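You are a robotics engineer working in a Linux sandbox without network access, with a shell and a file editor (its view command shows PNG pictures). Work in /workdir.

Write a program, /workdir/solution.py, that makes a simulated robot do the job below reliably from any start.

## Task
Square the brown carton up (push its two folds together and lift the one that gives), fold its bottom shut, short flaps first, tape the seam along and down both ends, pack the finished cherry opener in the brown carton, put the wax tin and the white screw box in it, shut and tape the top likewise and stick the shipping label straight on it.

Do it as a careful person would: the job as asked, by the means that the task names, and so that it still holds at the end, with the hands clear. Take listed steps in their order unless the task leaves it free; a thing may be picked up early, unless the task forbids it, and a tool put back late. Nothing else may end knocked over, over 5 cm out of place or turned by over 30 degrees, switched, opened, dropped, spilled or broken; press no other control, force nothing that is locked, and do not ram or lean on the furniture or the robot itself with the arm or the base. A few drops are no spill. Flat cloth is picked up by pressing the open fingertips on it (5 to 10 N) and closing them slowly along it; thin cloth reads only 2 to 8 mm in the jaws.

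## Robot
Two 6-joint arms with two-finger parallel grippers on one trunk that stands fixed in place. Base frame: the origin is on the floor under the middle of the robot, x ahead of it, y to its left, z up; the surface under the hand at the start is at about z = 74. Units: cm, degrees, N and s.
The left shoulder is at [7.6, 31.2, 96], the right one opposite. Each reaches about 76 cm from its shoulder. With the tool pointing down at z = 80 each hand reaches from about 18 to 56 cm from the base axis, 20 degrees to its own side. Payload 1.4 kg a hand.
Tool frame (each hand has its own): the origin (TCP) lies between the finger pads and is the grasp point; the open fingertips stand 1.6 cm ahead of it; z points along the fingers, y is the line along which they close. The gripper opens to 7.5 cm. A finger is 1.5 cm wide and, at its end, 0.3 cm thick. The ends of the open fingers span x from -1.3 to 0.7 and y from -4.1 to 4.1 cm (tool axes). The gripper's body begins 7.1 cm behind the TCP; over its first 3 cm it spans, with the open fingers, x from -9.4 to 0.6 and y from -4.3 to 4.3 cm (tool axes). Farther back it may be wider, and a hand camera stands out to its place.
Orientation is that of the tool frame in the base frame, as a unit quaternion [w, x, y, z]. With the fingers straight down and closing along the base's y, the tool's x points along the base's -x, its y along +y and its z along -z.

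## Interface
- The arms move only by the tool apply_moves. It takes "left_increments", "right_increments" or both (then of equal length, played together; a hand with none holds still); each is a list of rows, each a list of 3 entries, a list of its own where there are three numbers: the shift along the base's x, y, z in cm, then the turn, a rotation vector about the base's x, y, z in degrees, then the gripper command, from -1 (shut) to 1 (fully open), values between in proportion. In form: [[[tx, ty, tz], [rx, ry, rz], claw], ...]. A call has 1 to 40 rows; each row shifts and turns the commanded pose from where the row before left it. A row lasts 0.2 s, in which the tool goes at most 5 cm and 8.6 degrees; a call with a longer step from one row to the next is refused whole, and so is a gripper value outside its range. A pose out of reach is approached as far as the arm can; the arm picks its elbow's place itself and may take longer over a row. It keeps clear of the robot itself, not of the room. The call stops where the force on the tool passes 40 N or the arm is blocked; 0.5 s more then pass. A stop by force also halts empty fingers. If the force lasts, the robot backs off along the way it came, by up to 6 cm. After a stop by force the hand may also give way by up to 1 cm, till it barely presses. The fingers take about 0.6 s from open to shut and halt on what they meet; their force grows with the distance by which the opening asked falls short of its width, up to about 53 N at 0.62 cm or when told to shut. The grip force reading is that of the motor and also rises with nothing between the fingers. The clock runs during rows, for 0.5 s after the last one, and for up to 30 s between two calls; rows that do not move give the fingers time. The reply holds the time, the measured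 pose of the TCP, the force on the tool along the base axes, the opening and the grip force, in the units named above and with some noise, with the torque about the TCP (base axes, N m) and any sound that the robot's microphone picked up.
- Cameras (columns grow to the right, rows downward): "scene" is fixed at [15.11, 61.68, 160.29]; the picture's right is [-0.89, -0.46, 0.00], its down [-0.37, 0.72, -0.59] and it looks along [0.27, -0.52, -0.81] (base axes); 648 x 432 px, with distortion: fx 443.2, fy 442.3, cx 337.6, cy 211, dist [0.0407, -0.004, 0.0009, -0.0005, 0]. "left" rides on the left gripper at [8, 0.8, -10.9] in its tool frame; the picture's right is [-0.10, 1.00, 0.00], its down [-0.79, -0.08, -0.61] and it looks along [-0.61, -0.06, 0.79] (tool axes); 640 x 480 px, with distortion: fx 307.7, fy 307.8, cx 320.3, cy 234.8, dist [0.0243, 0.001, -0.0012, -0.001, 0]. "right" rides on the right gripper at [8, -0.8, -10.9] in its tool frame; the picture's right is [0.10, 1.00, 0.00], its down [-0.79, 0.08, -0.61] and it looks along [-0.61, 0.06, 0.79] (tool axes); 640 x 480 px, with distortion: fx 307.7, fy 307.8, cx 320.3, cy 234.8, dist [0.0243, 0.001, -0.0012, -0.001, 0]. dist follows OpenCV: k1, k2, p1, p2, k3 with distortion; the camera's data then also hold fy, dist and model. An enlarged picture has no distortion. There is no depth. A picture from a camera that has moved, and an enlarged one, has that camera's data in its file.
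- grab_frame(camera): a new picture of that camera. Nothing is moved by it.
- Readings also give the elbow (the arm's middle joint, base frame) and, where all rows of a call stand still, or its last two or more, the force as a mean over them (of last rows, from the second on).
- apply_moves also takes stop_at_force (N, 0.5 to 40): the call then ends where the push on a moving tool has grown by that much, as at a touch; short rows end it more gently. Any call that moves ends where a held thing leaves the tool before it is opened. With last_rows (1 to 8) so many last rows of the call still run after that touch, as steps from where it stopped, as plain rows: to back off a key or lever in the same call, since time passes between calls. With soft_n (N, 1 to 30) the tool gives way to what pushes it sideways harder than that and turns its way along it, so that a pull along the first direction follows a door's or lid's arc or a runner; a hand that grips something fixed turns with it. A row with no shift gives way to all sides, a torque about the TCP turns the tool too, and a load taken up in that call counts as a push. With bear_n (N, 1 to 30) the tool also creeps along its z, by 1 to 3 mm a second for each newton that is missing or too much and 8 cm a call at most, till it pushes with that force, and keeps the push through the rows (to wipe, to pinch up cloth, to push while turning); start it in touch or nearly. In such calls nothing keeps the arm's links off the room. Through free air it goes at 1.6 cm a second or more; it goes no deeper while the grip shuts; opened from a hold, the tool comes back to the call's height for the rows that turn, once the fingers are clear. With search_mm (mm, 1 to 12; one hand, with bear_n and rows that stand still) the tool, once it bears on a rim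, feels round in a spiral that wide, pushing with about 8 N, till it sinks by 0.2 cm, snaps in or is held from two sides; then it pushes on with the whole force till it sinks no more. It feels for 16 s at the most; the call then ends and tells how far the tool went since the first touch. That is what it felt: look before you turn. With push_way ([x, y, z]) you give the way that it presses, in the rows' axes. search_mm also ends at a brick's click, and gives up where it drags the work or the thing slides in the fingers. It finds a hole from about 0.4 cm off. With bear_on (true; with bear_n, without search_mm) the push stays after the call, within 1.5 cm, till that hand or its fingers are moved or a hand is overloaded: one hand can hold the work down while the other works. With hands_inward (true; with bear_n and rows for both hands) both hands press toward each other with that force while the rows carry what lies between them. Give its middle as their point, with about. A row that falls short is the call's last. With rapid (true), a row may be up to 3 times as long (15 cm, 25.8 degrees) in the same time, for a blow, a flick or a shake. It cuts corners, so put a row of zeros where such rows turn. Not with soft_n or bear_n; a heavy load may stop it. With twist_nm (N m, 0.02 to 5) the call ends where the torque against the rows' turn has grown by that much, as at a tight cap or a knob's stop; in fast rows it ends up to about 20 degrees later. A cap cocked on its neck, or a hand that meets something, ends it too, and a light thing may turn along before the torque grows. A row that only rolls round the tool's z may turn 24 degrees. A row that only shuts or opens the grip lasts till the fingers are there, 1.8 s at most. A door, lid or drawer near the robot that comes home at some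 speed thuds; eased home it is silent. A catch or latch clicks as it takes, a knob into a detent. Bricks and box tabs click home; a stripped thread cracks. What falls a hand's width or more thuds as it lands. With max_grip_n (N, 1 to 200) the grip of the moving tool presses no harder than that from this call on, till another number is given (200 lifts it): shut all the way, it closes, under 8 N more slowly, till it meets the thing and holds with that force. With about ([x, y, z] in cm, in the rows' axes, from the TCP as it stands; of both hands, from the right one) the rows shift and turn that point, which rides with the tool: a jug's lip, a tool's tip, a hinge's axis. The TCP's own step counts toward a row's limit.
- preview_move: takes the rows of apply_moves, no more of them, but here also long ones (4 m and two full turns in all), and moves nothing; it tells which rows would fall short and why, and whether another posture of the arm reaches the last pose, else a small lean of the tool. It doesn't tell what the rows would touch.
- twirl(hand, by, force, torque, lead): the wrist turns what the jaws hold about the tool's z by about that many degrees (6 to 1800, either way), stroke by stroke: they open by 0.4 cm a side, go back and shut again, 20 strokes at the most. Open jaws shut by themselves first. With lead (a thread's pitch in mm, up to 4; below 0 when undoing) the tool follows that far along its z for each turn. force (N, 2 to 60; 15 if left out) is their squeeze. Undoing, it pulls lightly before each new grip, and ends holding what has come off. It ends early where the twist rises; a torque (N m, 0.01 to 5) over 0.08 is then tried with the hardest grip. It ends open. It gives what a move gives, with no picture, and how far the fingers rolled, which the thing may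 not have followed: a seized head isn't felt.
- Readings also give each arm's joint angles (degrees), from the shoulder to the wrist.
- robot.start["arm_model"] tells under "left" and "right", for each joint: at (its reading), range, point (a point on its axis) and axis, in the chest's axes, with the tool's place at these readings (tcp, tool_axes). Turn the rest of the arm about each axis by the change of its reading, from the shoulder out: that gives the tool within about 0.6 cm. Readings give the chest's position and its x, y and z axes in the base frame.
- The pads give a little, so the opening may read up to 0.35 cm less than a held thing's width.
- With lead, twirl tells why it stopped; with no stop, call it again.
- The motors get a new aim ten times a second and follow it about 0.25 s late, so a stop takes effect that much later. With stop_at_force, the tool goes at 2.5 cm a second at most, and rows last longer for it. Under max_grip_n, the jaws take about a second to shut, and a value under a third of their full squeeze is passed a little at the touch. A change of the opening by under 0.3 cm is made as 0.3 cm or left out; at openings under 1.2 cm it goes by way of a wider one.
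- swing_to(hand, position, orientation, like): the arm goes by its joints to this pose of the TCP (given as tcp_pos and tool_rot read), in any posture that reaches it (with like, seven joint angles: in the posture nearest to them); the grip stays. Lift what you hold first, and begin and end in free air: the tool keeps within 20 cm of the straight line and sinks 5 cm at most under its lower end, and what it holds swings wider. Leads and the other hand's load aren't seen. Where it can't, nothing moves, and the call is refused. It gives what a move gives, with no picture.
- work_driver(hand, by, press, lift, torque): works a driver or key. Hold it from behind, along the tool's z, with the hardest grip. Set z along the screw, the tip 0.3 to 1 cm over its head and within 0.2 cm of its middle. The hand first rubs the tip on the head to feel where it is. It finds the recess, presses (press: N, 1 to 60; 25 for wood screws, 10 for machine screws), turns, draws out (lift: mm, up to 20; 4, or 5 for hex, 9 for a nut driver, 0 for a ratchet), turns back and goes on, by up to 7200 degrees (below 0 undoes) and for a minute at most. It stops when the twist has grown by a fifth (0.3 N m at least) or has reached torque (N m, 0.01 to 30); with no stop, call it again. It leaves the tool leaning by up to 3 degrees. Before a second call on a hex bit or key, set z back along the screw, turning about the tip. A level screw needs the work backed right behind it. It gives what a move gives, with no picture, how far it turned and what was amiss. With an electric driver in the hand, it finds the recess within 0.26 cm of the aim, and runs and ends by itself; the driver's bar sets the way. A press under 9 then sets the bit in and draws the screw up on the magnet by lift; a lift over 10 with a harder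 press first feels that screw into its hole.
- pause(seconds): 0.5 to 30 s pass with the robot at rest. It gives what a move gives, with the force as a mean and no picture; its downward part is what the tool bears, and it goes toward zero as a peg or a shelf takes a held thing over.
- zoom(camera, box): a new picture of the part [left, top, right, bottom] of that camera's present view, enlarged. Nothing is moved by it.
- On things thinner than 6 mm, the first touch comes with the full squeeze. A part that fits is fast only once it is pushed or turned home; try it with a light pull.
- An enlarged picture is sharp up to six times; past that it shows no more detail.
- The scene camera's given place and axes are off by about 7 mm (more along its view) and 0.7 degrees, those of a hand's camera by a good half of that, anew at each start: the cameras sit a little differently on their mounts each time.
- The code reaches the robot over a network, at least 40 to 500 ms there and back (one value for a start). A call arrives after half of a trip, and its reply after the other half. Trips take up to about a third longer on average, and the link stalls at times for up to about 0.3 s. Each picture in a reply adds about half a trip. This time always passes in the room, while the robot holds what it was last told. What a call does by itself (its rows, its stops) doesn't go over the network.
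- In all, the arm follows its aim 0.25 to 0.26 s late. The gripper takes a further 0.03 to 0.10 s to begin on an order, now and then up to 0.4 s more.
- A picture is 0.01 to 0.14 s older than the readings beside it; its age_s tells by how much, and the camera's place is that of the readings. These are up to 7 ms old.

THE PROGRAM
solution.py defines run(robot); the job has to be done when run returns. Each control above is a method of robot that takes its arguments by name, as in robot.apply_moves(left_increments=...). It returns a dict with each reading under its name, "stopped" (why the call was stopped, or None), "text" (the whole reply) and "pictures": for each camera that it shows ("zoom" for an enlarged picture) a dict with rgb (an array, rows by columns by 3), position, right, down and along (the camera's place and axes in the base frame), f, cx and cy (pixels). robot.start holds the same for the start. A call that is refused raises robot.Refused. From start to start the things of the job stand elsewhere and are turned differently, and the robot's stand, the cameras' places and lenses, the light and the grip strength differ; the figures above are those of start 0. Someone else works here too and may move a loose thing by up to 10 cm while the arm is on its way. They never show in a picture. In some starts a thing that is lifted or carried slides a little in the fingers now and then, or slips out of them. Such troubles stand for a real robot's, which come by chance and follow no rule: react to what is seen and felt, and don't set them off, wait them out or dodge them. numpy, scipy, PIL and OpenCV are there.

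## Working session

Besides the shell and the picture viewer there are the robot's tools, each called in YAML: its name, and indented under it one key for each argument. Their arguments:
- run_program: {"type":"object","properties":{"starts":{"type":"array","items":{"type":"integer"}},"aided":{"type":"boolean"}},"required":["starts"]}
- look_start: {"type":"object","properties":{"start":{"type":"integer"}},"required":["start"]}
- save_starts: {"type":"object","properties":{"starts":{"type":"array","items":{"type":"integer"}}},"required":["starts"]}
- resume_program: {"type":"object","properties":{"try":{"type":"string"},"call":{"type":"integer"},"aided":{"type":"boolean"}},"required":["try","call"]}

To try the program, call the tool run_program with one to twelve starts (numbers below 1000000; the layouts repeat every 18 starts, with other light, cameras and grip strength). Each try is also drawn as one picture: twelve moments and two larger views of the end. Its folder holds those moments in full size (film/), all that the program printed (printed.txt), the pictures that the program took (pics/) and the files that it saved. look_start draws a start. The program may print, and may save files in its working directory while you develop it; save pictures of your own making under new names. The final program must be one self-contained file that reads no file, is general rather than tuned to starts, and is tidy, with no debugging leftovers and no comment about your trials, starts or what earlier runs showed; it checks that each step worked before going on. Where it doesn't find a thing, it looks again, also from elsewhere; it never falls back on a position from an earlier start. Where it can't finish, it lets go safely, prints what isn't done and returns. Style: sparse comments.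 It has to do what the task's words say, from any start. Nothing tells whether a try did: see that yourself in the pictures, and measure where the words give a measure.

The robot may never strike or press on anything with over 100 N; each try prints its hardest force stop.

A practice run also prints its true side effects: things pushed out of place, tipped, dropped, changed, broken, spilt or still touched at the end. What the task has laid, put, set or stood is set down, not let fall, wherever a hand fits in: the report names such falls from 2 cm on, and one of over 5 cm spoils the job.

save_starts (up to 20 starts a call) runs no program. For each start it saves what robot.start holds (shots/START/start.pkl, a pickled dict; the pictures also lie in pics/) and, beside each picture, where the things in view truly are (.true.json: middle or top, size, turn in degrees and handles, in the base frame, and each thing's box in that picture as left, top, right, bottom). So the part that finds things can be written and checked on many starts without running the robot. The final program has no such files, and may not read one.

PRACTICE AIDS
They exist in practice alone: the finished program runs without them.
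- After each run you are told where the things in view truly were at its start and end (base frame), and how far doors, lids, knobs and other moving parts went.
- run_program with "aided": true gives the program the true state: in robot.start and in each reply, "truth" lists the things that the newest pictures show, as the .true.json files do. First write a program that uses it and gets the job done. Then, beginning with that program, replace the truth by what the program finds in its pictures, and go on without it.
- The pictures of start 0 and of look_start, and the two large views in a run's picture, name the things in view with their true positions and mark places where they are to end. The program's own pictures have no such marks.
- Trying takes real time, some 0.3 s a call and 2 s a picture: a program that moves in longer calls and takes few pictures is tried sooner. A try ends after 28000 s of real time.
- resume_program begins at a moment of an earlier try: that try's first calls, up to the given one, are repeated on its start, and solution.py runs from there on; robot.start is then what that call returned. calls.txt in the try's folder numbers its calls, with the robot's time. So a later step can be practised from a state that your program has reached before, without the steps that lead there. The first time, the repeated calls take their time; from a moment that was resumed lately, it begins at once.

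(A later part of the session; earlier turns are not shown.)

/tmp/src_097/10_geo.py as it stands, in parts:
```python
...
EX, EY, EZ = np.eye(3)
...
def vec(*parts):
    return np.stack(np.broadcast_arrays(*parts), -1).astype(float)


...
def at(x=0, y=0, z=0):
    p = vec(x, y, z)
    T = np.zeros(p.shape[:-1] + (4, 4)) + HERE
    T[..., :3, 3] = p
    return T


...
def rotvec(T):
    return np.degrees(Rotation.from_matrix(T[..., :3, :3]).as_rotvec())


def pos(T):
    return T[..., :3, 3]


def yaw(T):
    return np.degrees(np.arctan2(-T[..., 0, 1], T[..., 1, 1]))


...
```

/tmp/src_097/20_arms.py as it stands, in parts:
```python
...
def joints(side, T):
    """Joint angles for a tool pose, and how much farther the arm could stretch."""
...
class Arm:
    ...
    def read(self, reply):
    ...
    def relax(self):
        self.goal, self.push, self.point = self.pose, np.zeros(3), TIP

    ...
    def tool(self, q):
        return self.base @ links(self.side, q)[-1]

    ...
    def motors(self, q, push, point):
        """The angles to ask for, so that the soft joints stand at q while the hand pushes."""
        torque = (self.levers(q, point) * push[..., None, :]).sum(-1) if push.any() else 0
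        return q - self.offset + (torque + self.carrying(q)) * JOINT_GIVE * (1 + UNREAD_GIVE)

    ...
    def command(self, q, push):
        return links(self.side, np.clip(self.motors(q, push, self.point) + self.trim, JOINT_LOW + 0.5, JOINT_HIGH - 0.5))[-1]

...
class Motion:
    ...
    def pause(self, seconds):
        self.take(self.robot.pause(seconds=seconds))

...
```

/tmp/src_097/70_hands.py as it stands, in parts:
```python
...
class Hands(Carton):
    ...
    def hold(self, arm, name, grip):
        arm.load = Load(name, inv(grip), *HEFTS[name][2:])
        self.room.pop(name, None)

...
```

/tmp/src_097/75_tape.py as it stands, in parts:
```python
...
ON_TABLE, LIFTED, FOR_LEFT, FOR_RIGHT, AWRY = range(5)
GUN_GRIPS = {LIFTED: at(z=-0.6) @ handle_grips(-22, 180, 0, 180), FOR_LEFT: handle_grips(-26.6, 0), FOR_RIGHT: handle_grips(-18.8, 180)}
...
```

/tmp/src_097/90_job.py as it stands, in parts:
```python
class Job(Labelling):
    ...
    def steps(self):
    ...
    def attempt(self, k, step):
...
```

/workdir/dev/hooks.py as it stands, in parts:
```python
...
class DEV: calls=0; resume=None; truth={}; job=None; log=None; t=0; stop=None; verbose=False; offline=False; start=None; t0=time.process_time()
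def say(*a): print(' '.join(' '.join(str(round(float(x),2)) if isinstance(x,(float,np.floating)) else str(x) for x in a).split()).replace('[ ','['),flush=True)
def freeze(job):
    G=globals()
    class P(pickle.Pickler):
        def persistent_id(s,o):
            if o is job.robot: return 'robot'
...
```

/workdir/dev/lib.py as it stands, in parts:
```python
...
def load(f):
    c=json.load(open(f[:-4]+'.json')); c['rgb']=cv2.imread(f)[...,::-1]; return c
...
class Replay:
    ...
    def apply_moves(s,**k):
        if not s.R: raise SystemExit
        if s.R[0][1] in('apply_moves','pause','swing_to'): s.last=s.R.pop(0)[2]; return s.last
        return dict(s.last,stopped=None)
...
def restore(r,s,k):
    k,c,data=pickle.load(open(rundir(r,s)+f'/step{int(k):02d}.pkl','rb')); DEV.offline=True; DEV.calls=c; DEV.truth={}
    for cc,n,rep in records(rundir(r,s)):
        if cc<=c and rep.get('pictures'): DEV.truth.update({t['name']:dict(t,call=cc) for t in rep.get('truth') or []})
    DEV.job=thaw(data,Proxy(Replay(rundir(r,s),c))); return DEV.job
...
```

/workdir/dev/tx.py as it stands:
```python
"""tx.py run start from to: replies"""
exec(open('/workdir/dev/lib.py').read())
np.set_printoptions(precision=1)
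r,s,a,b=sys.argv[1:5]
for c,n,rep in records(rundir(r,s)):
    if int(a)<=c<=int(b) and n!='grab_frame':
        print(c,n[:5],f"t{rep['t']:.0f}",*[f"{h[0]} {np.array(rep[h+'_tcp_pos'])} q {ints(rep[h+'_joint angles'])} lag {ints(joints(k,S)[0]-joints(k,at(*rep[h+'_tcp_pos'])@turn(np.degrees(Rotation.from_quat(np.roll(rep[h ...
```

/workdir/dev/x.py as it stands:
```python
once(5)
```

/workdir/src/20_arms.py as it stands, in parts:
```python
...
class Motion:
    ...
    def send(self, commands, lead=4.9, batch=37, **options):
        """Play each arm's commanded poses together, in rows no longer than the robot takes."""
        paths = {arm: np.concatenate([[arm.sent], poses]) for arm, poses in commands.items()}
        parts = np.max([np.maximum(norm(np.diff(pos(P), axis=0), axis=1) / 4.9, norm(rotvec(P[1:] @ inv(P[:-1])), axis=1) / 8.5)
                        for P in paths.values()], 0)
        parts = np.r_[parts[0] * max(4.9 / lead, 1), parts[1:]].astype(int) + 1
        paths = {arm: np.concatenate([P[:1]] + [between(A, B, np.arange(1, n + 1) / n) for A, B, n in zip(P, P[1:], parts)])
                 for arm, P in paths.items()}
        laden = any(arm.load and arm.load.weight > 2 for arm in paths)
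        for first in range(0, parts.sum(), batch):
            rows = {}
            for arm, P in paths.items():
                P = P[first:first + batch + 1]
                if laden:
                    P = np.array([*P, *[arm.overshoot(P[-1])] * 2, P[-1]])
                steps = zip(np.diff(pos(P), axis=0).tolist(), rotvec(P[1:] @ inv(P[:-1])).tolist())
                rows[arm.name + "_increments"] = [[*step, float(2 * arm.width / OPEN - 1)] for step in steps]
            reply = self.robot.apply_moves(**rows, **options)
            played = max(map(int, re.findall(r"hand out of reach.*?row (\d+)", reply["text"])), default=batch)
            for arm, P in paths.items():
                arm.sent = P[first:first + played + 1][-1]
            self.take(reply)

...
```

run_program:
  starts: [111,113,114,118]
  aided: true

```text
start 111: the program ran to its end; ended at 1689 s after 726 calls; force stops 0; side effects: none; picture: runs/097_start111/film.png
truly, at the start (base frame, cm): brown carton middle [30.9, -8.0, 74.2], turned -78.0 degrees; finished cherry opener middle [32.4, 24.4, 76.0], turned -175.0 degrees; brown carton inside top [25.6, -9.1, 82.6], turned -78.0 degrees; wax tin middle [59.4, 26.0, 75.1], turned 79.0 degrees; white screw box middle [54.5, 17.3, 75.0], turned -101.0 degrees; shipping label middle [55.5, -46.0, 81.5], turned -56.0 degrees; wax rag middle [43.5, 54.3, 90.1], its own corners [[32.7, 64.8, 90.1], [32.8, 44.1, 90.1], [53.7, 44.1, 90.1], [53.6, 64.9, 90.1]], 100% lying open; brown carton back wall middle [34.2, -24.1, 75.1], turned to 178.0 degrees (shut 90.0, open 0.0); brown carton back bottom flap middle [24.2, -26.2, 75.1], turned to 0.0 degrees (shut 90.0, open 0.0); brown carton front bottom flap middle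 [20.9, -10.0, 74.2], turned to 0.0 degrees (shut 90.0, open 0.0); brown carton back top flap middle [44.3, -22.0, 75.1], turned to 0.0 degrees (shut 90.0, open 0.0); brown carton left wall middle [29.6, -1.3, 74.9], turned to 2.0 degrees (shut 90.0, open 0.0); brown carton left bottom flap middle [19.9, -3.3, 74.9], turned to 0.0 degrees (shut 90.0, open 0.0); brown carton front top flap middle [41.0, -5.9, 74.2], turned to 0.0 degrees (shut 90.0, open 0.0); brown carton left top flap middle [39.2, 0.7, 74.9], turned to 0.0 degrees (shut 90.0, open 0.0); leaflet middle [61.2, -13.2, 87.3], turned -90.0 degrees
truly, at the end (base frame, cm): brown carton middle [48.6, 0.4, 80.2], turned -86.0 degrees; shipping label middle [44.2, -0.2, 86.5], turned 2.0 degrees; wax rag middle [43.5, 54.3, 90.1], its own corners [[32.7, 64.8, 90.1], [32.8, 44.1, 90.1], [53.7, 44.1, 90.1], [53.6, 64.9, 90.1]], 100% lying open; brown carton right top flap middle [40.9, -11.3, 85.6], turned to 94.9 degrees (shut 90.0, open 0.0); brown carton right wall middle [41.2, -15.5, 80.2], turned to 89.0 degrees (shut 90.0, open 0.0); brown carton left top flap middle [39.6, 10.7, 85.4], turned to 97.6 degrees (shut 90.0, open 0.0); brown carton left wall middle [39.2, 14.8, 80.2], turned to 89.0 degrees (shut 90.0, open 0.0); brown carton back top flap middle [36.0, -0.7, 86.3], turned to 90.2 degrees (shut 90.0, open 0.0); blue tape gun middle [32.7, -47.8, 76.9], turned 9.0 degrees; brown carton front top flap middle [44.4, 0.1, 86.3], turned to 90.6 degrees (shut 90.0, open 0.0)
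truly, parts that move: brown carton back wall turns from 90 (shut) to 0 (open) degrees: 178 at the start, 46.1 to 178 on the way, 91 at the end; brown carton back bottom flap turns from 90 (shut) to 0 (open) degrees: 0 at the start, 0 to 90.6 on the way, 90 at the end; brown carton front bottom flap turns from 90 (shut) to 0 (open) degrees: 0 at the start, 0 to 90.5 on the way, 90 at the end; brown carton back top flap turns from 90 (shut) to 0 (open) degrees: 0 at the start, -0.1 to 90.6 on the way, 90.2 at the end; brown carton left wall turns from 90 (shut) to 0 (open) degrees: 2 at the start, 2 to 133.9 on the way, 89 at the end; brown carton left bottom flap turns from 90 (shut) to 0 (open) degrees: 0 at the start, 0 to 156.2 on the way, 89.7 at the end; brown carton front top flap turns from 90 (shut) to 0 (open) degrees: 0 at the start, -3.2 to 90.8 on the way, 90.6 at the end; brown carton left top flap turns from 90 (shut) to 0 (open) degrees: 0 at the start, 0 to 155.2 on the way, 97.6 at the end

start 113: the program ran to its end; ended at 1612 s after 666 calls; force stops 0; side effects: tape gun is still touched; picture: runs/097_start113/film.png
truly, at the start (base frame, cm): brown carton middle [47.1, 11.8, 74.2], turned -93.0 degrees; finished cherry opener middle [43.7, 41.6, 76.0], turned -179.0 degrees; brown carton inside top [41.6, 12.0, 82.6], turned -93.0 degrees; wax tin middle [68.8, 29.9, 75.1], turned 39.0 degrees; white screw box middle [76.6, 39.2, 75.0], turned -104.0 degrees; shipping label middle [76.1, -29.7, 81.5], turned -125.0 degrees; brown carton back bottom flap middle [36.0, -4.2, 75.1], turned to 0.0 degrees (shut 90.0, open 0.0); brown carton left bottom flap middle [37.5, 19.0, 74.9], turned to 0.0 degrees (shut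 90.0, open 0.0); brown carton left wall middle [47.4, 18.5, 74.9], turned to 2.0 degrees (shut 90.0, open 0.0); brown carton front bottom flap middle [36.8, 12.3, 74.2], turned to 0.0 degrees (shut 90.0, open 0.0); brown carton back wall middle [46.3, -4.7, 75.1], turned to 178.0 degrees (shut 90.0, open 0.0); brown carton left top flap middle [57.3, 18.0, 74.9], turned to 0.0 degrees (shut 90.0, open 0.0); brown carton back top flap middle [56.5, -5.2, 75.1], turned to 0.0 degrees (shut 90.0, open 0.0); brown carton front top flap middle [57.3, 11.3, 74.2], turned to 0.0 degrees (shut 90.0, open 0.0); blue tape gun middle [45.4, -32.6, 76.9], turned 10.0 degrees
truly, at the end (base frame, cm): brown carton middle [50.4, 4.4, 80.2], turned -90.0 degrees; shipping label middle [76.1, -29.7, 81.5], turned -125.0 degrees; blue tape gun middle [21.1, 5.9, 103.9], turned 117.0 degrees; brown carton back top flap middle [36.9, 4.3, 88.8], turned to 53.4 degrees (shut 90.0, open 0.0); brown carton front top flap middle [47.1, 4.4, 88.8], turned to 53.5 degrees (shut 90.0, open 0.0); brown carton back wall middle [33.6, 4.3, 80.2], turned to 90.1 degrees (shut 90.0, open 0.0); brown carton right top flap middle [42.1, -6.6, 85.9], turned to 90.3 degrees (shut 90.0, open 0.0); brown carton left top flap middle [41.9, 15.4, 85.4], turned to 96.8 degrees (shut 90.0, open 0.0); brown carton left wall middle [41.9, 19.5, 80.2], turned to 89.9 degrees (shut 90.0, open 0.0); brown carton right wall middle [42.1, -10.8, 80.2], turned to 89.9 degrees (shut 90.0, open 0.0)
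truly, parts that move: brown carton back bottom flap turns from 90 (shut) to 0 (open) degrees: 0 at the start, 0 to 90.7 on the way, 90 at the end; brown carton left bottom flap turns from 90 (shut) to 0 (open) degrees: 0 at the start, 0 to 160.6 on the way, 89.7 at the end; brown carton left wall turns from 90 (shut) to 0 (open) degrees: 2 at the start, 2 to 135 on the way, 89.9 at the end; brown carton front bottom flap turns from 90 (shut) to 0 (open) degrees: 0 at the start, 0 to 90.7 on the way, 90 at the end; brown carton back wall turns from 90 (shut) to 0 (open) degrees: 178 at the start, 45 to 178 on the way, 90.1 at the end; brown carton left top flap turns from 90 (shut) to 0 (open) degrees: 0 at the start, 0 to 160.5 on the way, 96.8 at the end; brown carton back top flap turns from 90 (shut) to 0 (open) degrees: 0 at the start, 0 to 90.3 on the way, 53.4 at the end; brown carton front top flap turns from 90 (shut) to 0 (open) degrees: 0 at the start, -1.9 to 90.7 on the way, 53.5 at the end

start 114: the program ran to its end; ended at 1586 s after 690 calls; force stops 0; side effects: tape gun is still touched; picture: runs/097_start114/film.png
truly, at the start (base frame, cm): brown carton middle [40.5, 1.7, 74.2], turned -81.0 degrees; finished cherry opener middle [37.4, 37.4, 76.0], turned 177.0 degrees; brown carton inside top [35.1, 0.9, 82.6], turned -81.0 degrees; wax tin middle [57.4, 32.2, 75.1], turned -9.0 degrees; white screw box middle [70.4, 26.8, 75.0], turned -30.0 degrees; shipping label middle [63.6, -37.0, 81.5], turned -98.0 degrees; brown carton back bottom flap middle [32.8, -16.1, 75.1], turned to 0.0 degrees (shut 90.0, open 0.0); brown carton front bottom flap middle [30.3, 0.2, 74.2], turned to 0.0 degrees (shut 90.0,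 open 0.0); brown carton left bottom flap middle [29.7, 6.9, 74.9], turned to 0.0 degrees (shut 90.0, open 0.0); brown carton back wall middle [42.9, -14.6, 75.1], turned to 178.0 degrees (shut 90.0, open 0.0); brown carton left wall middle [39.5, 8.4, 74.9], turned to 2.0 degrees (shut 90.0, open 0.0); wax rag middle [53.5, 64.3, 90.1], its own corners [[42.7, 74.8, 90.1], [42.8, 54.1, 90.1], [63.7, 54.1, 90.1], [63.6, 74.9, 90.1]], 100% lying open; brown carton back top flap middle [53.1, -13.1, 75.1], turned to 0.0 degrees (shut 90.0, open 0.0); brown carton front top flap middle [50.6, 3.2, 74.2], turned to 0.0 degrees (shut 90.0, open 0.0); brown carton left top flap middle [49.2, 9.8, 74.9], turned to 0.0 degrees (shut 90.0, open 0.0); blue tape gun middle [40.4, -37.6, 76.9], turned 10.0 degrees
truly, at the end (base frame, cm): brown carton middle [51.2, 5.4, 80.2], turned -90.0 degrees; shipping label middle [63.6, -37.0, 81.5], turned -98.0 degrees; brown carton left top flap middle [43.0, 16.1, 85.6], turned to 94.3 degrees (shut 90.0, open 0.0); blue tape gun middle [42.0, -18.5, 92.9], turned -175.0 degrees; brown carton back top flap middle [38.5, 4.8, 86.3], turned to 90.1 degrees (shut 90.0, open 0.0); brown carton front top flap middle [47.0, 5.4, 86.3], turned to 90.4 degrees (shut 90.0, open 0.0); brown carton back wall middle [34.3, 4.8, 80.2], turned to 92.3 degrees (shut 90.0, open 0.0); brown carton right top flap middle [42.6, -5.9, 85.4], turned to 97.5 degrees (shut 90.0, open 0.0); brown carton right wall middle [42.7, -10.1, 80.2], turned to 87.7 degrees (shut 90.0, open 0.0); leaflet middle [69.1, -3.5, 87.3], turned -83.0 degrees; label feeder middle [66.1, -37.3, 77.7], turned -98.0 degrees
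truly, parts that move: brown carton back bottom flap turns from 90 (shut) to 0 (open) degrees: 0 at the start, -1.4 to 90.4 on the way, 90 at the end; brown carton front bottom flap turns from 90 (shut) to 0 (open) degrees: 0 at the start, -1.5 to 90.4 on the way, 90 at the end; brown carton left bottom flap turns from 90 (shut) to 0 (open) degrees: 0 at the start, 0 to 160.7 on the way, 89.7 at the end; brown carton back wall turns from 90 (shut) to 0 (open) degrees: 178 at the start, 45.9 to 178 on the way, 92.3 at the end; brown carton left wall turns from 90 (shut) to 0 (open) degrees: 2 at the start, 2 to 134.1 on the way, 87.7 at the end; brown carton back top flap turns from 90 (shut) to 0 (open) degrees: 0 at the start, -0.2 to 90.5 on the way, 90.1 at the end; brown carton front top flap turns from 90 (shut) to 0 (open) degrees: 0 at the start, -2.2 to 90.4 on the way, 90.4 at the end; brown carton left top flap turns from 90 (shut) to 0 (open) degrees: 0 at the start, 0 to 156.7 on the way, 94.3 at the end

start 118: the program ran to its end; ended at 523 s after 242 calls; force stops 0; side effects: tape gun is still touched; picture: runs/097_start118/film.png
truly, at the start (base frame, cm): brown carton middle [35.7, -8.3, 74.2], turned -96.0 degrees; finished cherry opener middle [31.1, 21.9, 76.0], turned -179.0 degrees; brown carton inside top [30.3, -7.8, 82.6], turned -96.0 degrees; wax tin middle [50.5, 25.0, 75.1], turned 150.0 degrees; white screw box middle [62.9, 28.1, 75.0], turned 23.0 degrees; shipping label middle [65.0, -45.5, 81.5], turned -81.0 degrees; brown carton back wall middle [34.1, -24.7, 75.1], turned to 178.0 degrees (shut 90.0, open 0.0); brown carton back top flap middle [44.3, -25.7, 75.1], turned to 0.0 degrees (shut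 90.0, open 0.0); brown carton back bottom flap middle [23.9, -23.7, 75.1], turned to 0.0 degrees (shut 90.0, open 0.0); brown carton front top flap middle [45.9, -9.3, 74.2], turned to 0.0 degrees (shut 90.0, open 0.0); brown carton front bottom flap middle [25.5, -7.3, 74.2], turned to 0.0 degrees (shut 90.0, open 0.0); brown carton left wall middle [36.3, -1.6, 74.9], turned to 2.0 degrees (shut 90.0, open 0.0); brown carton left bottom flap middle [26.5, -0.6, 74.9], turned to 0.0 degrees (shut 90.0, open 0.0); brown carton left top flap middle [46.2, -2.6, 74.9], turned to 0.0 degrees (shut 90.0, open 0.0); leaflet middle [64.5, -11.6, 87.3], turned -97.0 degrees; blue tape gun middle [35.4, -47.6, 76.9], turned 10.0 degrees
truly, at the end (base frame, cm): brown carton middle [24.8, -1.1, 88.4], turned -91.0 degrees; finished cherry opener middle [31.1, 21.9, 76.0], turned -179.0 degrees; brown carton inside top [33.2, -1.2, 93.9], turned -91.0 degrees; wax tin middle [50.5, 25.0, 75.1], turned 150.0 degrees; white screw box middle [62.9, 28.1, 75.0], turned 23.0 degrees; shipping label middle [65.0, -45.5, 81.5], turned -81.0 degrees; brown carton front bottom flap middle [28.1, -1.1, 97.0], turned to 53.5 degrees (shut 90.0, open 0.0); brown carton back bottom flap middle [38.2, -1.7, 97.0], turned to 53.4 degrees (shut 90.0, open 0.0); brown carton right bottom flap middle [33.1, -12.5, 93.5], turned to 98.1 degrees (shut 90.0, open 0.0); blue tape gun middle [31.7, 24.3, 108.4], turned -178.0 degrees; brown carton right wall middle [33.0, -16.6, 88.4], turned to 88.3 degrees (shut 90.0, open 0.0); brown carton left bottom flap middle [33.2, 9.6, 93.6], turned to 96.4 degrees (shut 90.0, open 0.0); brown carton left wall middle [33.4, 13.7, 88.4], turned to 88.3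 degrees (shut 90.0, open 0.0); brown carton front top flap middle [24.8, -1.1, 78.1], turned to 0.8 degrees (shut 90.0, open 0.0); brown carton back top flap middle [41.5, -1.8, 78.1], turned to 1.2 degrees (shut 90.0, open 0.0); brown carton left top flap middle [33.4, 13.7, 78.5], turned to 1.1 degrees (shut 90.0, open 0.0)
truly, parts that move: brown carton back wall turns from 90 (shut) to 0 (open) degrees: 178 at the start, 46.3 to 178 on the way, 91.7 at the end; brown carton back top flap turns from 90 (shut) to 0 (open) degrees: 0 at the start, -0.2 to 6.1 on the way, 1.2 at the end; brown carton back bottom flap turns from 90 (shut) to 0 (open) degrees: 0 at the start, 0 to 90.5 on the way, 53.4 at the end; brown carton front top flap turns from 90 (shut) to 0 (open) degrees: 0 at the start, -1.3 to 2.2 on the way, 0.8 at the end; brown carton front bottom flap turns from 90 (shut) to 0 (open) degrees: 0 at the start, 0 to 90.6 on the way, 53.5 at the end; brown carton left wall turns from 90 (shut) to 0 (open) degrees: 2 at the start, 2 to 133.7 on the way, 88.3 at the end; brown carton left bottom flap turns from 90 (shut) to 0 (open) degrees: 0 at the start, 0 to 160.3 on the way, 96.4 at the end; brown carton left top flap turns from 90 (shut) to 0 (open) degrees: 0 at the start, 0 to 2 on the way, 1.1 at the end
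```

```bash
cd /workdir && dev/dg
```

```text
--- 097_start111
5 #240 strip left RRRR.RRRR....R
5 #289 stopped in row 17 (left hand): the arm was blocked; the commanded pose send<travel<hand_over<bring_gun
5 #289 !! travel<hand_over<bring_gun<tape_seam
5 #290 stopped in row 4 (left hand): the arm was blocked; the commanded pose send<move<back_off<<lambda>
5 #291 stopped in row 8 (left hand): the arm was blocked; the commanded pose send<move<back_off<<lambda>
5 #293 stopped in row 9 (left hand): the arm was blocked; the commanded pose send<travel<hand_over<bring_gun
5 #293 !! travel<hand_over<bring_gun<tape_seam
5 #294 stopped in row 4 (left hand): the arm was blocked; the commanded pose send<move<back_off<<lambda>
5 #297 stopped in row 7 (left hand): the arm was blocked; the commanded pose send<travel<hand_over<bring_gun
5 #297 !! travel<hand_over<bring_gun<tape_seam
5 #298 stopped in row 4 (left hand): the arm was blocked; the commanded pose send<move<back_off<<lambda>
5 #301 stopped in row 7 (left hand): the arm was blocked; the commanded pose send<travel<hand_over<bring_gun
5 #301 !! travel<hand_over<bring_gun<tape_seam
5 #302 stopped in row 4 (left hand): the arm was blocked; the commanded pose send<move<back_off<<lambda>
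5 #305 stopped in row 7 (left hand): the arm was blocked; the commanded pose send<travel<hand_over<bring_gun
5 #305 !! travel<hand_over<bring_gun<tape_seam
5 #306 stopped in row 4 (left hand): the arm was blocked; the commanded pose send<move<back_off<<lambda>
5 #311 load l [0.3 -0. -0.2] [-0.3 1.5 -0.3] m0.66 roller [0.7 5.2 27.4] e [1. 1.7 -0. ]
13 #722 label True m1.01 [3.8 -0.3 0. ] -2.0 1
13 == end #722 t1681 cpu70
--- 097_start113
12 #583 stopped in row 16 (left hand): the held thing left the tool; the comma rip, snap send<move<rips<<lambda>
12 #583 !! move<rips<seek_seam<lay_strip<tape_seam
12 #591 locate gun False
12 #593 locate gun False
12 #595 locate gun False
12 #597 locate gun False
12 #599 locate gun False
12 #601 locate gun False
12 #603 locate gun False
12 #603 !! the gun was not found find<tape_seam
12 #610 locate gun False
12 #634 !! the gun is not between the fingers grasp<hand_over<bring_gun<tape_seam
12 #642 !! the right hand meets something settle<grasp<hand_over<bring_gun<tape_seam
12 #654 !! the gun is not between the fingers grasp<hand_over<bring_gun<tape_seam
12 #663 !! the right hand meets something settle<grasp<hand_over<bring_gun<tape_seam
--- 097_start114
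2 #92 see k1 [32.9 -2.8 -14.8] 102 0 -1 -1 0 d [-4.1 0.2 -14.8] m0.96/1 | e [0.2 -0.2 0.5] 102 1 0 0 1 tilt 90
12 #637 stopped in row 18 (right hand): the arm was blocked; the commanded pos rip, snap send<move<rips<<lambda>
12 #637 !! move<rips<lay_strip<tape_seam
12 #642 stopped in row 6 (right hand): the arm was blocked; the commanded pose send<travel<lay_strip<<lambda>
12 #642 !! travel<lay_strip<tape_seam
12 #643 stopped in row 5 (right hand): the arm was blocked; the commanded pose send<move<back_off<<lambda>
12 #658 stopped in row 9 (right hand): the arm was blocked; the commanded pose send<move<lay_strip<<lambda>
12 #658 !! move<lay_strip<tape_seam
12 #663 stopped in row 8 (right hand): the arm was blocked; the commanded pose send<travel<lay_strip<<lambda>
12 #663 !! travel<lay_strip<tape_seam
12 #667 stopped in row 5 (right hand): the arm was blocked; the commanded pose send<travel<lay_strip<<lambda>
12 #667 !! travel<lay_strip<tape_seam
12 #686 stopped in row 12 (right hand): the arm was blocked; the commanded pos rip, snap send<move<rips<<lambda>
12 #686 !! move<rips<lay_strip<tape_seam
--- 097_start118
5 #204 stopped in row 9 (left hand): the arm was blocked; the commanded pose send<move<lay_strip<<lambda>
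5 #204 !! move<lay_strip<tape_seam
5 #209 stopped in row 9 (left hand): the arm was blocked; the commanded pose send<travel<lay_strip<<lambda>
5 #209 !! travel<lay_strip<tape_seam
5 #214 stopped in row 5 (left hand): the arm was blocked; the commanded pose send<travel<lay_strip<<lambda>
5 #214 !! travel<lay_strip<tape_seam
5 #229 stopped in row 9 (left hand): the arm was blocked; the commanded pose send<move<lay_strip<<lambda>
5 #229 !! move<lay_strip<tape_seam
5 #234 stopped in row 8 (left hand): the arm was blocked; the commanded pose send<travel<lay_strip<<lambda>
5 #234 !! travel<lay_strip<tape_seam
5 #239 stopped in row 5 (left hand): the arm was blocked; the commanded pose send<travel<lay_strip<<lambda>
5 #239 !! travel<lay_strip<tape_seam
```

```bash
cd /workdir && cat dev/blk2.py; sed -n '200,216p' runs/097_start118/calls.txt | cut -c1-260; dev/py dev/tx.py 97 118 200 215 l | cut -c1-170
```

```text
exec(open('/workdir/dev/lib.py').read())
np.set_printoptions(precision=1)
for r,s,h,a0,a1 in ((96,111,0,205,218),(96,111,0,540,561),(96,118,0,215,232),(96,118,0,256,262),(96,118,0,301,309),(96,114,1,240,254),(96,114,1,617,624)):
    j=restore(r,s,2); a=j.arms[h]; j.hold(a,'gun',GUN_GRIPS[2+h]); print('--',s,a.offset,pos(a.base),pos(j.G),yaw(j.G).round(1))
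    for c,n,rep in records(rundir(r,s)):
        if n=='apply_moves' and a0<=c<=a1 and not np.allclose(a.sent,rep['sent'][h]):
            a.sent=C=rep['sent'][h]; a.read(rep); q=joints(a.side,C)[0]+a.offset
            D=a.tool(q-a.carrying(q)*JOINT_GIVE*1.1); T=inv(j.G)@D
            say(c,'pred',norm(pos(C-D)),'true frame',pos(C-T),norm(pos(C-T)),'ang',norm(rotvec(C@inv(D))),'over',norm(pos(a.overshoot(C)-C)),'meas',norm(pos(C-a.pose)),norm(pos(C-a.read_pose)),'F',norm(rep[a.name+'_force']),'BLOCK' if rep['stopped'] else '')
200 452.4 s grab_frame
201 455.8 s apply_moves
202 456.7 s apply_moves
203 460.3 s apply_moves
204 463.3 s apply_moves
205 464.8 s apply_moves
206 465.6 s swing_to
207 467.5 s apply_moves
208 468.4 s swing_to
209 471.4 s apply_moves
210 472.9 s apply_moves
211 473.7 s swing_to
212 475.6 s apply_moves
213 476.4 s swing_to
214 478.6 s apply_moves
215 480.1 s apply_moves
216 480.9 s swing_to
201 apply t456 l [ 30.8  21.5 127.7] q 43 -45 0 111 18 131 4 lag 0 -1 0 -6 0 0 F 0 -1 -3 o2.19 g57 |  
202 apply t457 l [ 30.8  21.5 127.7] q 43 -45 0 111 18 131 4 lag 0 -1 0 -6 0 0 F 0 0 -2 o2.19 g57 |  
203 apply t460 l [ 30.8  21.5 127.7] q 43 -45 0 111 18 131 4 lag 0 -1 0 -6 0 0 F -1 0 -4 o2.19 g57 |  
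204 apply t463 l [ 31.9  20.8 115.1] q 42 -52 0 138 5 130 5 lag 0 -2 -2 -11 1 1 F 0 0 -4 o2.19 g57 | stopped in row 9 (left hand): the arm was blocked; the commanded pose
205 apply t465 l [ 32.   20.9 115.1] q 41 -52 0 138 6 129 5 lag 0 -1 -1 -5 1 0 F 0 0 -2 o2.19 g57 |  
206 swing t466 l [ 32.   20.9 115. ] q 41 -52 0 138 6 130 5 lag 0 0 -1 -4 0 0 F 0 0 -3 o2.19 g57 |  
207 apply t468 l [ 32.   20.9 115. ] q 41 -52 0 138 6 130 5 lag 0 -1 -1 -4 0 0 F 1 1 -3 o2.19 g57 |  
208 swing t468 l [ 32.   20.9 115. ] q 41 -52 0 138 6 130 5 lag 0 -1 -1 -4 0 0 F 0 0 -3 o2.19 g57 |  
209 apply t471 l [ 32.   22.  124.3] q 37 -44 0 114 21 126 5 lag 0 -2 -2 -11 0 1 F 0 0 -3 o2.19 g57 | stopped in row 9 (left hand): the arm was blocked; the commanded pos
210 apply t473 l [ 32.5  21.8 124.1] q 37 -43 0 114 21 125 4 lag -1 -2 -1 -4 1 0 F 1 0 0 o2.19 g57 |  
211 swing t474 l [ 32.5  21.8 123.9] q 37 -43 0 114 21 125 5 lag 0 -1 -1 -4 0 0 F 1 0 -1 o2.19 g57 |  
212 apply t476 l [ 32.5  21.8 123.9] q 37 -43 0 114 21 125 5 lag 0 -1 -1 -4 0 0 F 1 0 -4 o2.19 g57 |  
213 swing t476 l [ 32.5  21.8 123.9] q 37 -43 0 114 21 125 5 lag 0 -1 -1 -4 1 1 F 1 0 -4 o2.19 g57 |  
214 apply t479 l [ 32.2  21.6 124.4] q 38 -44 0 114 20 126 5 lag 0 -2 -2 -10 0 1 F 1 0 -4 o2.19 g57 | stopped in row 5 (left hand): the arm was blocked; the commanded pos
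215 apply t480 l [ 32.3  21.6 123.9] q 38 -44 0 115 20 127 4 lag 0 -1 -2 -4 0 0 F 0 -2 -1 o2.19 g56 |  
```

```bash
cd /workdir && cat > dev/blk3.py <<'E'
exec(open('/workdir/dev/lib.py').read())
np.set_printoptions(precision=1)
r,s,k=map(int,sys.argv[1:4]); j=restore(r,s,k); pr=say; say=lambda *a: None
pr('offsets',[(a.offset,pos(a.base)) for a in j.arms],pos(j.G),yaw(j.G))
old=Replay.apply_moves; first=[1]
def am(self,**kw):
    rep=old(self,**kw)
    for a in j.arms:
        rows=kw.get(a.name+'_increments')
        if rows and a.load and a.load.weight>2:
            C=rep['sent'][j.arms.index(a)]; q=joints(a.side,C)[0]; D=a.tool(2*q+a.offset-a.motors(q+a.offset,a.push,a.point)); T=inv(j.G)@D
            st=re.findall(r'row (\d+)',rep['stopped'] or '')
            pr(DEV.calls+1,sys._getframe(4).f_code.co_name[:8],'rows',len(rows),*(['STOP',st[0]] if st else []),'up',rows[-3][0][2],'cmd-true',pos(C-T),norm(pos(C-T)),'ang',norm(rotvec(C@inv(T))),'F',norm(rep[a.name+'_force']))
            if st and first and len(sys.argv)>4: first.clear(); print(rep['text'][:600])
    return rep
Replay.apply_moves=am
try: j.attempt(k,j.steps()[k][1])
except (SystemExit,Trouble): pass
E
dev/py dev/blk3.py 97 118 5 v
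```

```text
offsets [(array([1.5, 0.3, 1.1, 4.8, 1.1, -0.4]), array([0.2, 0.2, -0.2])), (array([1.3, 0.7, -0.3, 0.1, 1.1, 3.4]), array([-0.2, -0.3, 0.1]))] [-1.4 -0.6 0. ] 2.2
182 shift rows 10 up 0.0 cmd-true [0.7 -0.4 1. ] 1.31 ang 4.58 F 5.24
183 hand_ove rows 32 up 0.0 cmd-true [-0.5 0.2 1.7] 1.76 ang 11.42 F 4.06
188 hand_ove rows 6 up 2.97 cmd-true [-2.7 -0. 7. ] 7.5 ang 13.19 F 6.07
189 hand_ove rows 5 up 2.93 cmd-true [-2.8 0.3 7. ] 7.5 ang 13.19 F 3.23
192 lay_stri rows 21 up 1.42 cmd-true [-3.3 -0.1 5.9] 6.79 ang 13.79 F 2.87
204 lay_stri rows 9 STOP 9 up 1.83 cmd-true [-3. -0.4 6.2] 6.9 ang 13.88 F 3.62
t: 463.3
left_tcp_pos: [31.9, 20.81, 115.08]
left_tool_rot: [0.701, -0.016, 0.712, -0.038]
left_force: [0.3, 0.3, -3.6]
left_torque: [-0.12, -0.09, -0.03]
left_opening: 2.19
left_grip_force: 56.9
left_joint angles: [41.6, -52.4, 0.0, 138.4, 5.1, 129.8, 5.1]
left_elbow: [-8.1, 42.62, 112.1]
right_tcp_pos: [33.29, -6.8, 97.54]
right_tool_rot: [-0.271, 0.683, -0.646, -0.207]
right_force: [-1.1, 1.0, 4.3]
right_torque: [0.0, 0.02, -0.04]
right_opening: 6.31
right_grip_force: 1.4
right_joint angles: [31.8, -0.2, 0.0, 110.2, 42.9, 59.5, -53.9]
right_elbow: [7.58, -29.0, 122.38]
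left joints allow a t
205 back_off rows 4 up 2.39 cmd-true [-2.4 -0.7 5.8] 6.31 ang 12.81 F 1.87
209 lay_stri rows 9 STOP 9 up 3.05 cmd-true [-3.4 -0.1 6.2] 7.08 ang 13.94 F 3.34
210 back_off rows 4 up 3.64 cmd-true [-2.7 -0.4 5.8] 6.46 ang 12.96 F 1.49
214 lay_stri rows 5 STOP 5 up 4.25 cmd-true [-3.4 -0.1 6.2] 7.08 ang 13.94 F 3.97
215 back_off rows 4 up 4.8 cmd-true [-2.8 -0.4 5.8] 6.47 ang 12.97 F 1.94
218 lay_stri rows 5 up 4.8 cmd-true [-3.4 -0.1 6.2] 7.08 ang 13.94 F 2.74
229 lay_stri rows 9 STOP 9 up 4.8 cmd-true [-3. -0.4 6.3] 6.99 ang 14.0 F 3.2
230 back_off rows 4 up 4.8 cmd-true [-2.4 -0.7 5.8] 6.35 ang 12.86 F 2.97
234 lay_stri rows 8 STOP 8 up 4.8 cmd-true [-3.4 -0.1 6.3] 7.18 ang 14.07 F 3.21
235 back_off rows 4 up 4.8 cmd-true [-2.7 -0.4 5.9] 6.53 ang 13.05 F 1.27
239 lay_stri rows 5 STOP 5 up 4.8 cmd-true [-3.4 -0.1 6.3] 7.18 ang 14.07 F 4.18
240 back_off rows 4 up 4.8 cmd-true [-2.7 -0.4 5.9] 6.5 ang 13.0 F 1.88
```

```bash
cd /workdir && cat > dev/x4.py <<'E'
def start(job,k):
    a,b=job.arms; R=job.robot
    job.hold(a,'gun',GUN_GRIPS[FOR_LEFT]); a.width=0; b.width=6.2
    for arm in job.arms: arm.sent=None; arm.read(R.start); arm.relax()
    def swing(arm,C):
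        r=R.swing_to(hand=arm.name,position=pos(C).tolist(),orientation=np.roll(Rotation.from_matrix(C[:3,:3]).as_quat(),1).tolist()); return r
    C=at(z=3)@a.command(a.q,0*EZ); r=swing(a,C); say('swing',r['stopped'],r['left_tcp_pos'])
    R.apply_moves(right_increments=[[[0,-1,2],[0,0,0],.6]]*6)
    row=lambda x=0,y=0,z=0,ry=0,g=-1:[[x,y,z],[0,ry,0],g]
    def trial(name,rows,right=None,**o):
        out=[]
        for i in range(3):
            r0=swing(a,C); R.pause(seconds=.5)
            try: r=R.apply_moves(left_increments=rows,**({'right_increments':right} if right else {}),**o)
            except R.Refused as e: out.append(str(e)[:80]); break
            out.append(f"{(r['stopped'] or 'ok')[:17]}{'B' if 'blocked' in (r['stopped'] or '') else ''} F{norm(r['left_force']):.1f} dt{r['t']-r0['t']:.1f} {vec(*r['left_tcp_pos'])-r0['left_tcp_pos']}")
        say(name,'|',' | '.join(out))
    m=[row(y=.3),row(y=-.3)]
    trial('plain',m); trial('zero',[row()]); trial('then0',m+[row()]); trial('then000',m+[row()]*3)
    trial('soft',m,soft_n=30); trial('stopf',m,stop_at_force=40); trial('rapid',m,rapid=True); trial('twist',m,twist_nm=5); trial('grip',m,max_grip_n=200)
    trial('about',m,about=[-20,0,0]); trial('both',m+[row()]*2,[row(g=.6)]*2+[row(y=.3,g=.6),row(y=-.3,g=.6)])
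    trial('claw',m+[row(g=-.8)])
    trial('over',[row(z=4.8),row(),row(z=-4.8)]); trial('overlong',[row(z=4.8)]+[row()]*4+[row(z=-4.8)])
    trial('overx',[row(-2.3,0,4.3),row(),row(),row(2.3,0,-4.3)]); trial('overrot',[row(-2.3,0,4.3,-8),row(),row(),row(2.3,0,-4.3,8)])
    trial('overrapid',[row(-2.3,0,4.3)]*2+[row()]*2+[row(4.6,0,-8.6)],rapid=True)
    trial('bear',m,bear_n=1,push_way=[0,1,0])
DEV.start=start
E
python3 dev/build.py x.py x4.py from=97:118:5
```

```text
resume 097_start118 call 158
2249 lines
```

resume_program:
  try: "097_start118"
  call: 202
  aided: true

```text
start 118: the program ran to its end; ended at 640 s after 164 calls; force stops 0; side effects: tape gun is still touched; picture: runs/098_start118/film.png
truly, at the start (base frame, cm): brown carton middle [35.7, -8.3, 74.2], turned -96.0 degrees; finished cherry opener middle [31.1, 21.9, 76.0], turned -179.0 degrees; brown carton inside top [30.3, -7.8, 82.6], turned -96.0 degrees; wax tin middle [50.5, 25.0, 75.1], turned 150.0 degrees; white screw box middle [62.9, 28.1, 75.0], turned 23.0 degrees; shipping label middle [65.0, -45.5, 81.5], turned -81.0 degrees; brown carton back wall middle [34.1, -24.7, 75.1], turned to 178.0 degrees (shut 90.0, open 0.0); brown carton back top flap middle [44.3, -25.7, 75.1], turned to 0.0 degrees (shut 90.0, open 0.0); brown carton back bottom flap middle [23.9, -23.7, 75.1], turned to 0.0 degrees (shut 90.0, open 0.0); brown carton front top flap middle [45.9, -9.3, 74.2], turned to 0.0 degrees (shut 90.0, open 0.0); brown carton front bottom flap middle [25.5, -7.3, 74.2], turned to 0.0 degrees (shut 90.0, open 0.0); brown carton left wall middle [36.3, -1.6, 74.9], turned to 2.0 degrees (shut 90.0, open 0.0); brown carton left bottom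 flap middle [26.5, -0.6, 74.9], turned to 0.0 degrees (shut 90.0, open 0.0); brown carton left top flap middle [46.2, -2.6, 74.9], turned to 0.0 degrees (shut 90.0, open 0.0); leaflet middle [64.5, -11.6, 87.3], turned -97.0 degrees; blue tape gun middle [35.4, -47.6, 76.9], turned 10.0 degrees
truly, at the end (base frame, cm): brown carton middle [24.2, -2.5, 88.4], turned -91.0 degrees; finished cherry opener middle [31.1, 21.9, 76.0], turned -179.0 degrees; brown carton inside top [32.6, -2.7, 93.9], turned -91.0 degrees; wax tin middle [50.5, 25.0, 75.1], turned 150.0 degrees; white screw box middle [62.9, 28.1, 75.0], turned 23.0 degrees; shipping label middle [65.0, -45.5, 81.5], turned -81.0 degrees; blue tape gun middle [31.7, 22.9, 114.9], turned -112.0 degrees; brown carton front bottom flap middle [27.6, -2.6, 97.0], turned to 53.4 degrees (shut 90.0, open 0.0); brown carton back bottom flap middle [37.7, -3.0, 97.0], turned to 53.3 degrees (shut 90.0, open 0.0); brown carton right bottom flap middle [32.4, -13.8, 93.5], turned to 98.2 degrees (shut 90.0, open 0.0); brown carton right wall middle [32.3, -18.0, 88.4], turned to 89.4 degrees (shut 90.0, open 0.0); brown carton back wall middle [41.1, -3.1, 88.4], turned to 90.6 degrees (shut 90.0, open 0.0); brown carton left bottom flap middle [32.9, 8.2, 93.6], turned to 96.3 degrees (shut 90.0, open 0.0); brown carton left wall middle [33.0, 12.4, 88.4], turned to 89.4 degrees (shut 90.0, open 0.0); brown carton front top flap middle [24.4, -2.5, 78.1], turned to 2.0 degrees (shut 90.0, open 0.0); brown carton back top flap middle [41.0, -3.1, 78.1], turned to 0.6 degrees (shut 90.0, open 0.0)
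truly, parts that move: brown carton back wall turns from 90 (shut) to 0 (open) degrees: 178 at the start, 46.3 to 178 on the way, 90.6 at the end; brown carton back top flap turns from 90 (shut) to 0 (open) degrees: 0 at the start, -0.2 to 6.1 on the way, 0.6 at the end; brown carton back bottom flap turns from 90 (shut) to 0 (open) degrees: 0 at the start, 0 to 90.5 on the way, 53.3 at the end; brown carton front top flap turns from 90 (shut) to 0 (open) degrees: 0 at the start, -1.3 to 2.2 on the way, 2 at the end; brown carton front bottom flap turns from 90 (shut) to 0 (open) degrees: 0 at the start, 0 to 90.6 on the way, 53.4 at the end; brown carton left wall turns from 90 (shut) to 0 (open) degrees: 2 at the start, 2 to 133.7 on the way, 89.4 at the end; brown carton left bottom flap turns from 90 (shut) to 0 (open) degrees: 0 at the start, 0 to 160.3 on the way, 96.3 at the end; brown carton left top flap turns from 90 (shut) to 0 (open) degrees: 0 at the start, 0 to 2 on the way, 1.2 at the end
```

```bash
cd /workdir; cat runs/098*/printed.txt | cut -c1-250
```

```text
swing None [30.86, 21.4, 130.68]
plain | ok F4.1 dt2.3 [-0. -0. -0.] | ok F4.3 dt2.2 [0. 0.1 -0.1] | ok F4.6 dt2.2 [-0. -0.1 0. ]
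zero | ok F4.0 dt2.0 [-0. -0. 0.] | ok F4.5 dt2.0 [0. 0. 0.] | ok F4.1 dt2.0 [0. 0. 0.]
then0 | ok F4.3 dt2.4 [0.1 0.1 -0. ] | ok F5.0 dt2.4 [0. 0. -0.] | ok F3.2 dt2.4 [-0. 0. 0.1]
then000 | ok F4.6 dt2.8 [0.1 0.1 -0.1] | ok F4.1 dt2.8 [0. 0. 0.] | ok F3.6 dt2.8 [-0.1 -0.1 0. ]
soft | ok F4.6 dt2.2 [0. 0.1 -0. ] | ok F3.1 dt2.2 [0. -0. -0.] | ok F3.9 dt2.2 [-0. -0. 0.]
stopf | ok F2.6 dt2.3 [-0.1 -0. 0. ] | ok F4.5 dt2.2 [-0.1 0. -0. ] | ok F4.4 dt2.1 [0.1 0. 0. ]
rapid | ok F3.9 dt2.2 [0. 0. -0.] | ok F4.3 dt2.2 [-0. 0. -0.] | ok F3.9 dt2.2 [0.1 0. 0. ]
twist | ok F3.9 dt2.2 [-0.1 -0.1 0.1] | ok F2.6 dt2.2 [0. 0. -0.1] | ok F3.8 dt2.2 [-0. -0. 0.]
grip | ok F3.7 dt2.2 [-0. -0. 0.] | ok F4.0 dt2.2 [0. 0.1 0. ] | ok F3.8 dt2.2 [-0.1 0. 0. ]
about | ok F4.3 dt2.2 [0. 0. 0.] | ok F3.7 dt2.2 [0.1 0.1 0. ] | ok F6.2 dt2.2 [-0. -0. 0.1]
both | ok F4.3 dt2.5 [-0. -0. -0.] | ok F4.2 dt2.6 [-0. 0.1 0.1] | ok F3.1 dt2.6 [0. 0.1 0. ]
claw | ok F4.7 dt2.4 [-0. -0.1 -0. ] | ok F3.8 dt2.4 [0. 0. 0.] | ok F4.5 dt2.4 [0. 0.1 -0.1]
over | ok F1.5 dt2.4 [-0.2 -0.3 0.2] | stopped in row 3 B F3.1 dt2.9 [0.3 -0.3 -3. ] | ok F2.1 dt2.4 [0.1 -0. -0.2]
overlong | stopped in row 6 B F3.2 dt3.5 [-0. -0.2 -2.4] | ok F2.7 dt3.0 [-0.2 0.2 -0.2] | ok F1.7 dt3.0 [-0.2 -0.2 -0.1]
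overx | stopped in row 4 B F4.2 dt3.1 [0.4 -0.1 -3. ] | stopped in row 4 B F3.8 dt3.1 [-0.1 -0. -2.7] | stopped in row 4 B F3.3 dt3.1 [0. 0.2 -2.9]
overrot | stopped in row 4 B F4.6 dt3.1 [0. -0.1 -3.1] | ok F2.3 dt2.6 [-0.1 0.3 -0.3] | ok F5.9 dt2.8 [0. 0.2 -0.5]
overrapid | stopped in row 5 B F4.4 dt3.3 [-0.1 -0.2 -3.4] | stopped in row 5 B F3.8 dt3.3 [-0.1 -0.7 -4.2] | stopped in row 5 B F3.7 dt3.3 [0.1 -0.7 -3.6]
bear | ok F4.1 dt2.2 [-0. 0.5 -0.1] | ok F5.0 dt2.2 [0.1 0.4 0. ] | ok F2.9 dt2.2 [0.1 0.3 -0.1]
                                                                                                                                                                                                                                                          
```

```bash
cd /workdir && python3 - <<'E'
s=open('dev/x4.py').read()
a=s.index("    m=[row(y=.3)")
s=s[:a]+'''    C=at(8,0,0)@C
    up=[row(-2.3,0,4.3),row(),row()]
    trial('overx',up+[row(2.3,0,-4.3)])
    trial('overx0',up+[row(2.3,0,-4.3),row()]); trial('overx00',up+[row(2.3,0,-4.3),row(),row()]); trial('overx+tiny',up+[row(2.3,0,-4.3),row(z=.05)])
    for d in (.3,.6,1,2): trial(f'down{d}',[row(z=-d)])
    trial('up4',[row(z=4)]); trial('side4',[row(y=4)]); trial('side4+0',[row(y=4),row()]); trial('rot',[row(ry=6)])
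    trial('downs+0',[row(z=-3)]*3+[row()]); trial('ups+0',[row(z=4.5)]*2+[row()]); trial('slowdowns+0',[row(z=-.7)]*12+[row()])
    trial('still12',[row()]*12)
DEV.start=start
'''
open('dev/x4.py','w').write(s)
E
python3 dev/build.py x.py x4.py from=97:118:5
```

```text
resume 097_start118 call 158
2248 lines
```

resume_program:
  try: "097_start118"
  call: 202
  aided: true

```text
start 118: the program ran to its end; ended at 642 s after 146 calls; force stops 0; side effects: tape gun is still touched; picture: runs/099_start118/film.png
truly, at the start (base frame, cm): brown carton middle [35.7, -8.3, 74.2], turned -96.0 degrees; finished cherry opener middle [31.1, 21.9, 76.0], turned -179.0 degrees; brown carton inside top [30.3, -7.8, 82.6], turned -96.0 degrees; wax tin middle [50.5, 25.0, 75.1], turned 150.0 degrees; white screw box middle [62.9, 28.1, 75.0], turned 23.0 degrees; shipping label middle [65.0, -45.5, 81.5], turned -81.0 degrees; brown carton back wall middle [34.1, -24.7, 75.1], turned to 178.0 degrees (shut 90.0, open 0.0); brown carton back top flap middle [44.3, -25.7, 75.1], turned to 0.0 degrees (shut 90.0, open 0.0); brown carton back bottom flap middle [23.9, -23.7, 75.1], turned to 0.0 degrees (shut 90.0, open 0.0); brown carton front top flap middle [45.9, -9.3, 74.2], turned to 0.0 degrees (shut 90.0, open 0.0); brown carton front bottom flap middle [25.5, -7.3, 74.2], turned to 0.0 degrees (shut 90.0, open 0.0); brown carton left wall middle [36.3, -1.6, 74.9], turned to 2.0 degrees (shut 90.0, open 0.0); brown carton left bottom flap middle [26.5, -0.6, 74.9], turned to 0.0 degrees (shut 90.0, open 0.0); brown carton left top flap middle [46.2, -2.6, 74.9], turned to 0.0 degrees (shut 90.0, open 0.0); leaflet middle [64.5, -11.6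, 87.3], turned -97.0 degrees; blue tape gun middle [35.4, -47.6, 76.9], turned 10.0 degrees
truly, at the end (base frame, cm): brown carton middle [24.2, -2.5, 88.4], turned -91.0 degrees; finished cherry opener middle [31.1, 21.9, 76.0], turned -179.0 degrees; brown carton inside top [32.6, -2.7, 93.9], turned -91.0 degrees; wax tin middle [50.5, 25.0, 75.1], turned 150.0 degrees; white screw box middle [62.9, 28.1, 75.0], turned 23.0 degrees; shipping label middle [65.0, -45.5, 81.5], turned -81.0 degrees; blue tape gun middle [39.2, 22.0, 114.6], turned -113.0 degrees; brown carton front bottom flap middle [27.6, -2.6, 97.0], turned to 53.4 degrees (shut 90.0, open 0.0); brown carton back bottom flap middle [37.7, -3.0, 97.0], turned to 53.3 degrees (shut 90.0, open 0.0); brown carton right bottom flap middle [32.4, -13.8, 93.5], turned to 98.2 degrees (shut 90.0, open 0.0); brown carton right wall middle [32.3, -18.0, 88.4], turned to 89.4 degrees (shut 90.0, open 0.0); brown carton left bottom flap middle [32.9, 8.2, 93.6], turned to 96.3 degrees (shut 90.0, open 0.0); brown carton left wall middle [33.0, 12.4, 88.4], turned to 89.4 degrees (shut 90.0, open 0.0); brown carton front top flap middle [24.4, -2.5, 78.1], turned to 2.0 degrees (shut 90.0, open 0.0); brown carton back top flap middle [41.0, -3.1, 78.1], turned to 0.6 degrees (shut 90.0, open 0.0); brown carton left top flap middle [33.0, 12.3, 78.5], turned to 1.2 degrees (shut 90.0, open 0.0)
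truly, parts that move: brown carton back wall turns from 90 (shut) to 0 (open) degrees: 178 at the start, 90.6 to 178 on the way, 90.6 at the end; brown carton back top flap turns from 90 (shut) to 0 (open) degrees: 0 at the start, 0 to 0.6 on the way, 0.6 at the end; brown carton back bottom flap turns from 90 (shut) to 0 (open) degrees: 0 at the start, 0 to 53.3 on the way, 53.3 at the end; brown carton front top flap turns from 90 (shut) to 0 (open) degrees: 0 at the start, 0 to 2 on the way, 2 at the end; brown carton front bottom flap turns from 90 (shut) to 0 (open) degrees: 0 at the start, 0 to 53.4 on the way, 53.4 at the end; brown carton left wall turns from 90 (shut) to 0 (open) degrees: 2 at the start, 2 to 89.4 on the way, 89.4 at the end; brown carton left bottom flap turns from 90 (shut) to 0 (open) degrees: 0 at the start, 0 to 96.3 on the way, 96.3 at the end; brown carton left top flap turns from 90 (shut) to 0 (open) degrees: 0 at the start, 0 to 1.2 on the way, 1.2 at the end
```

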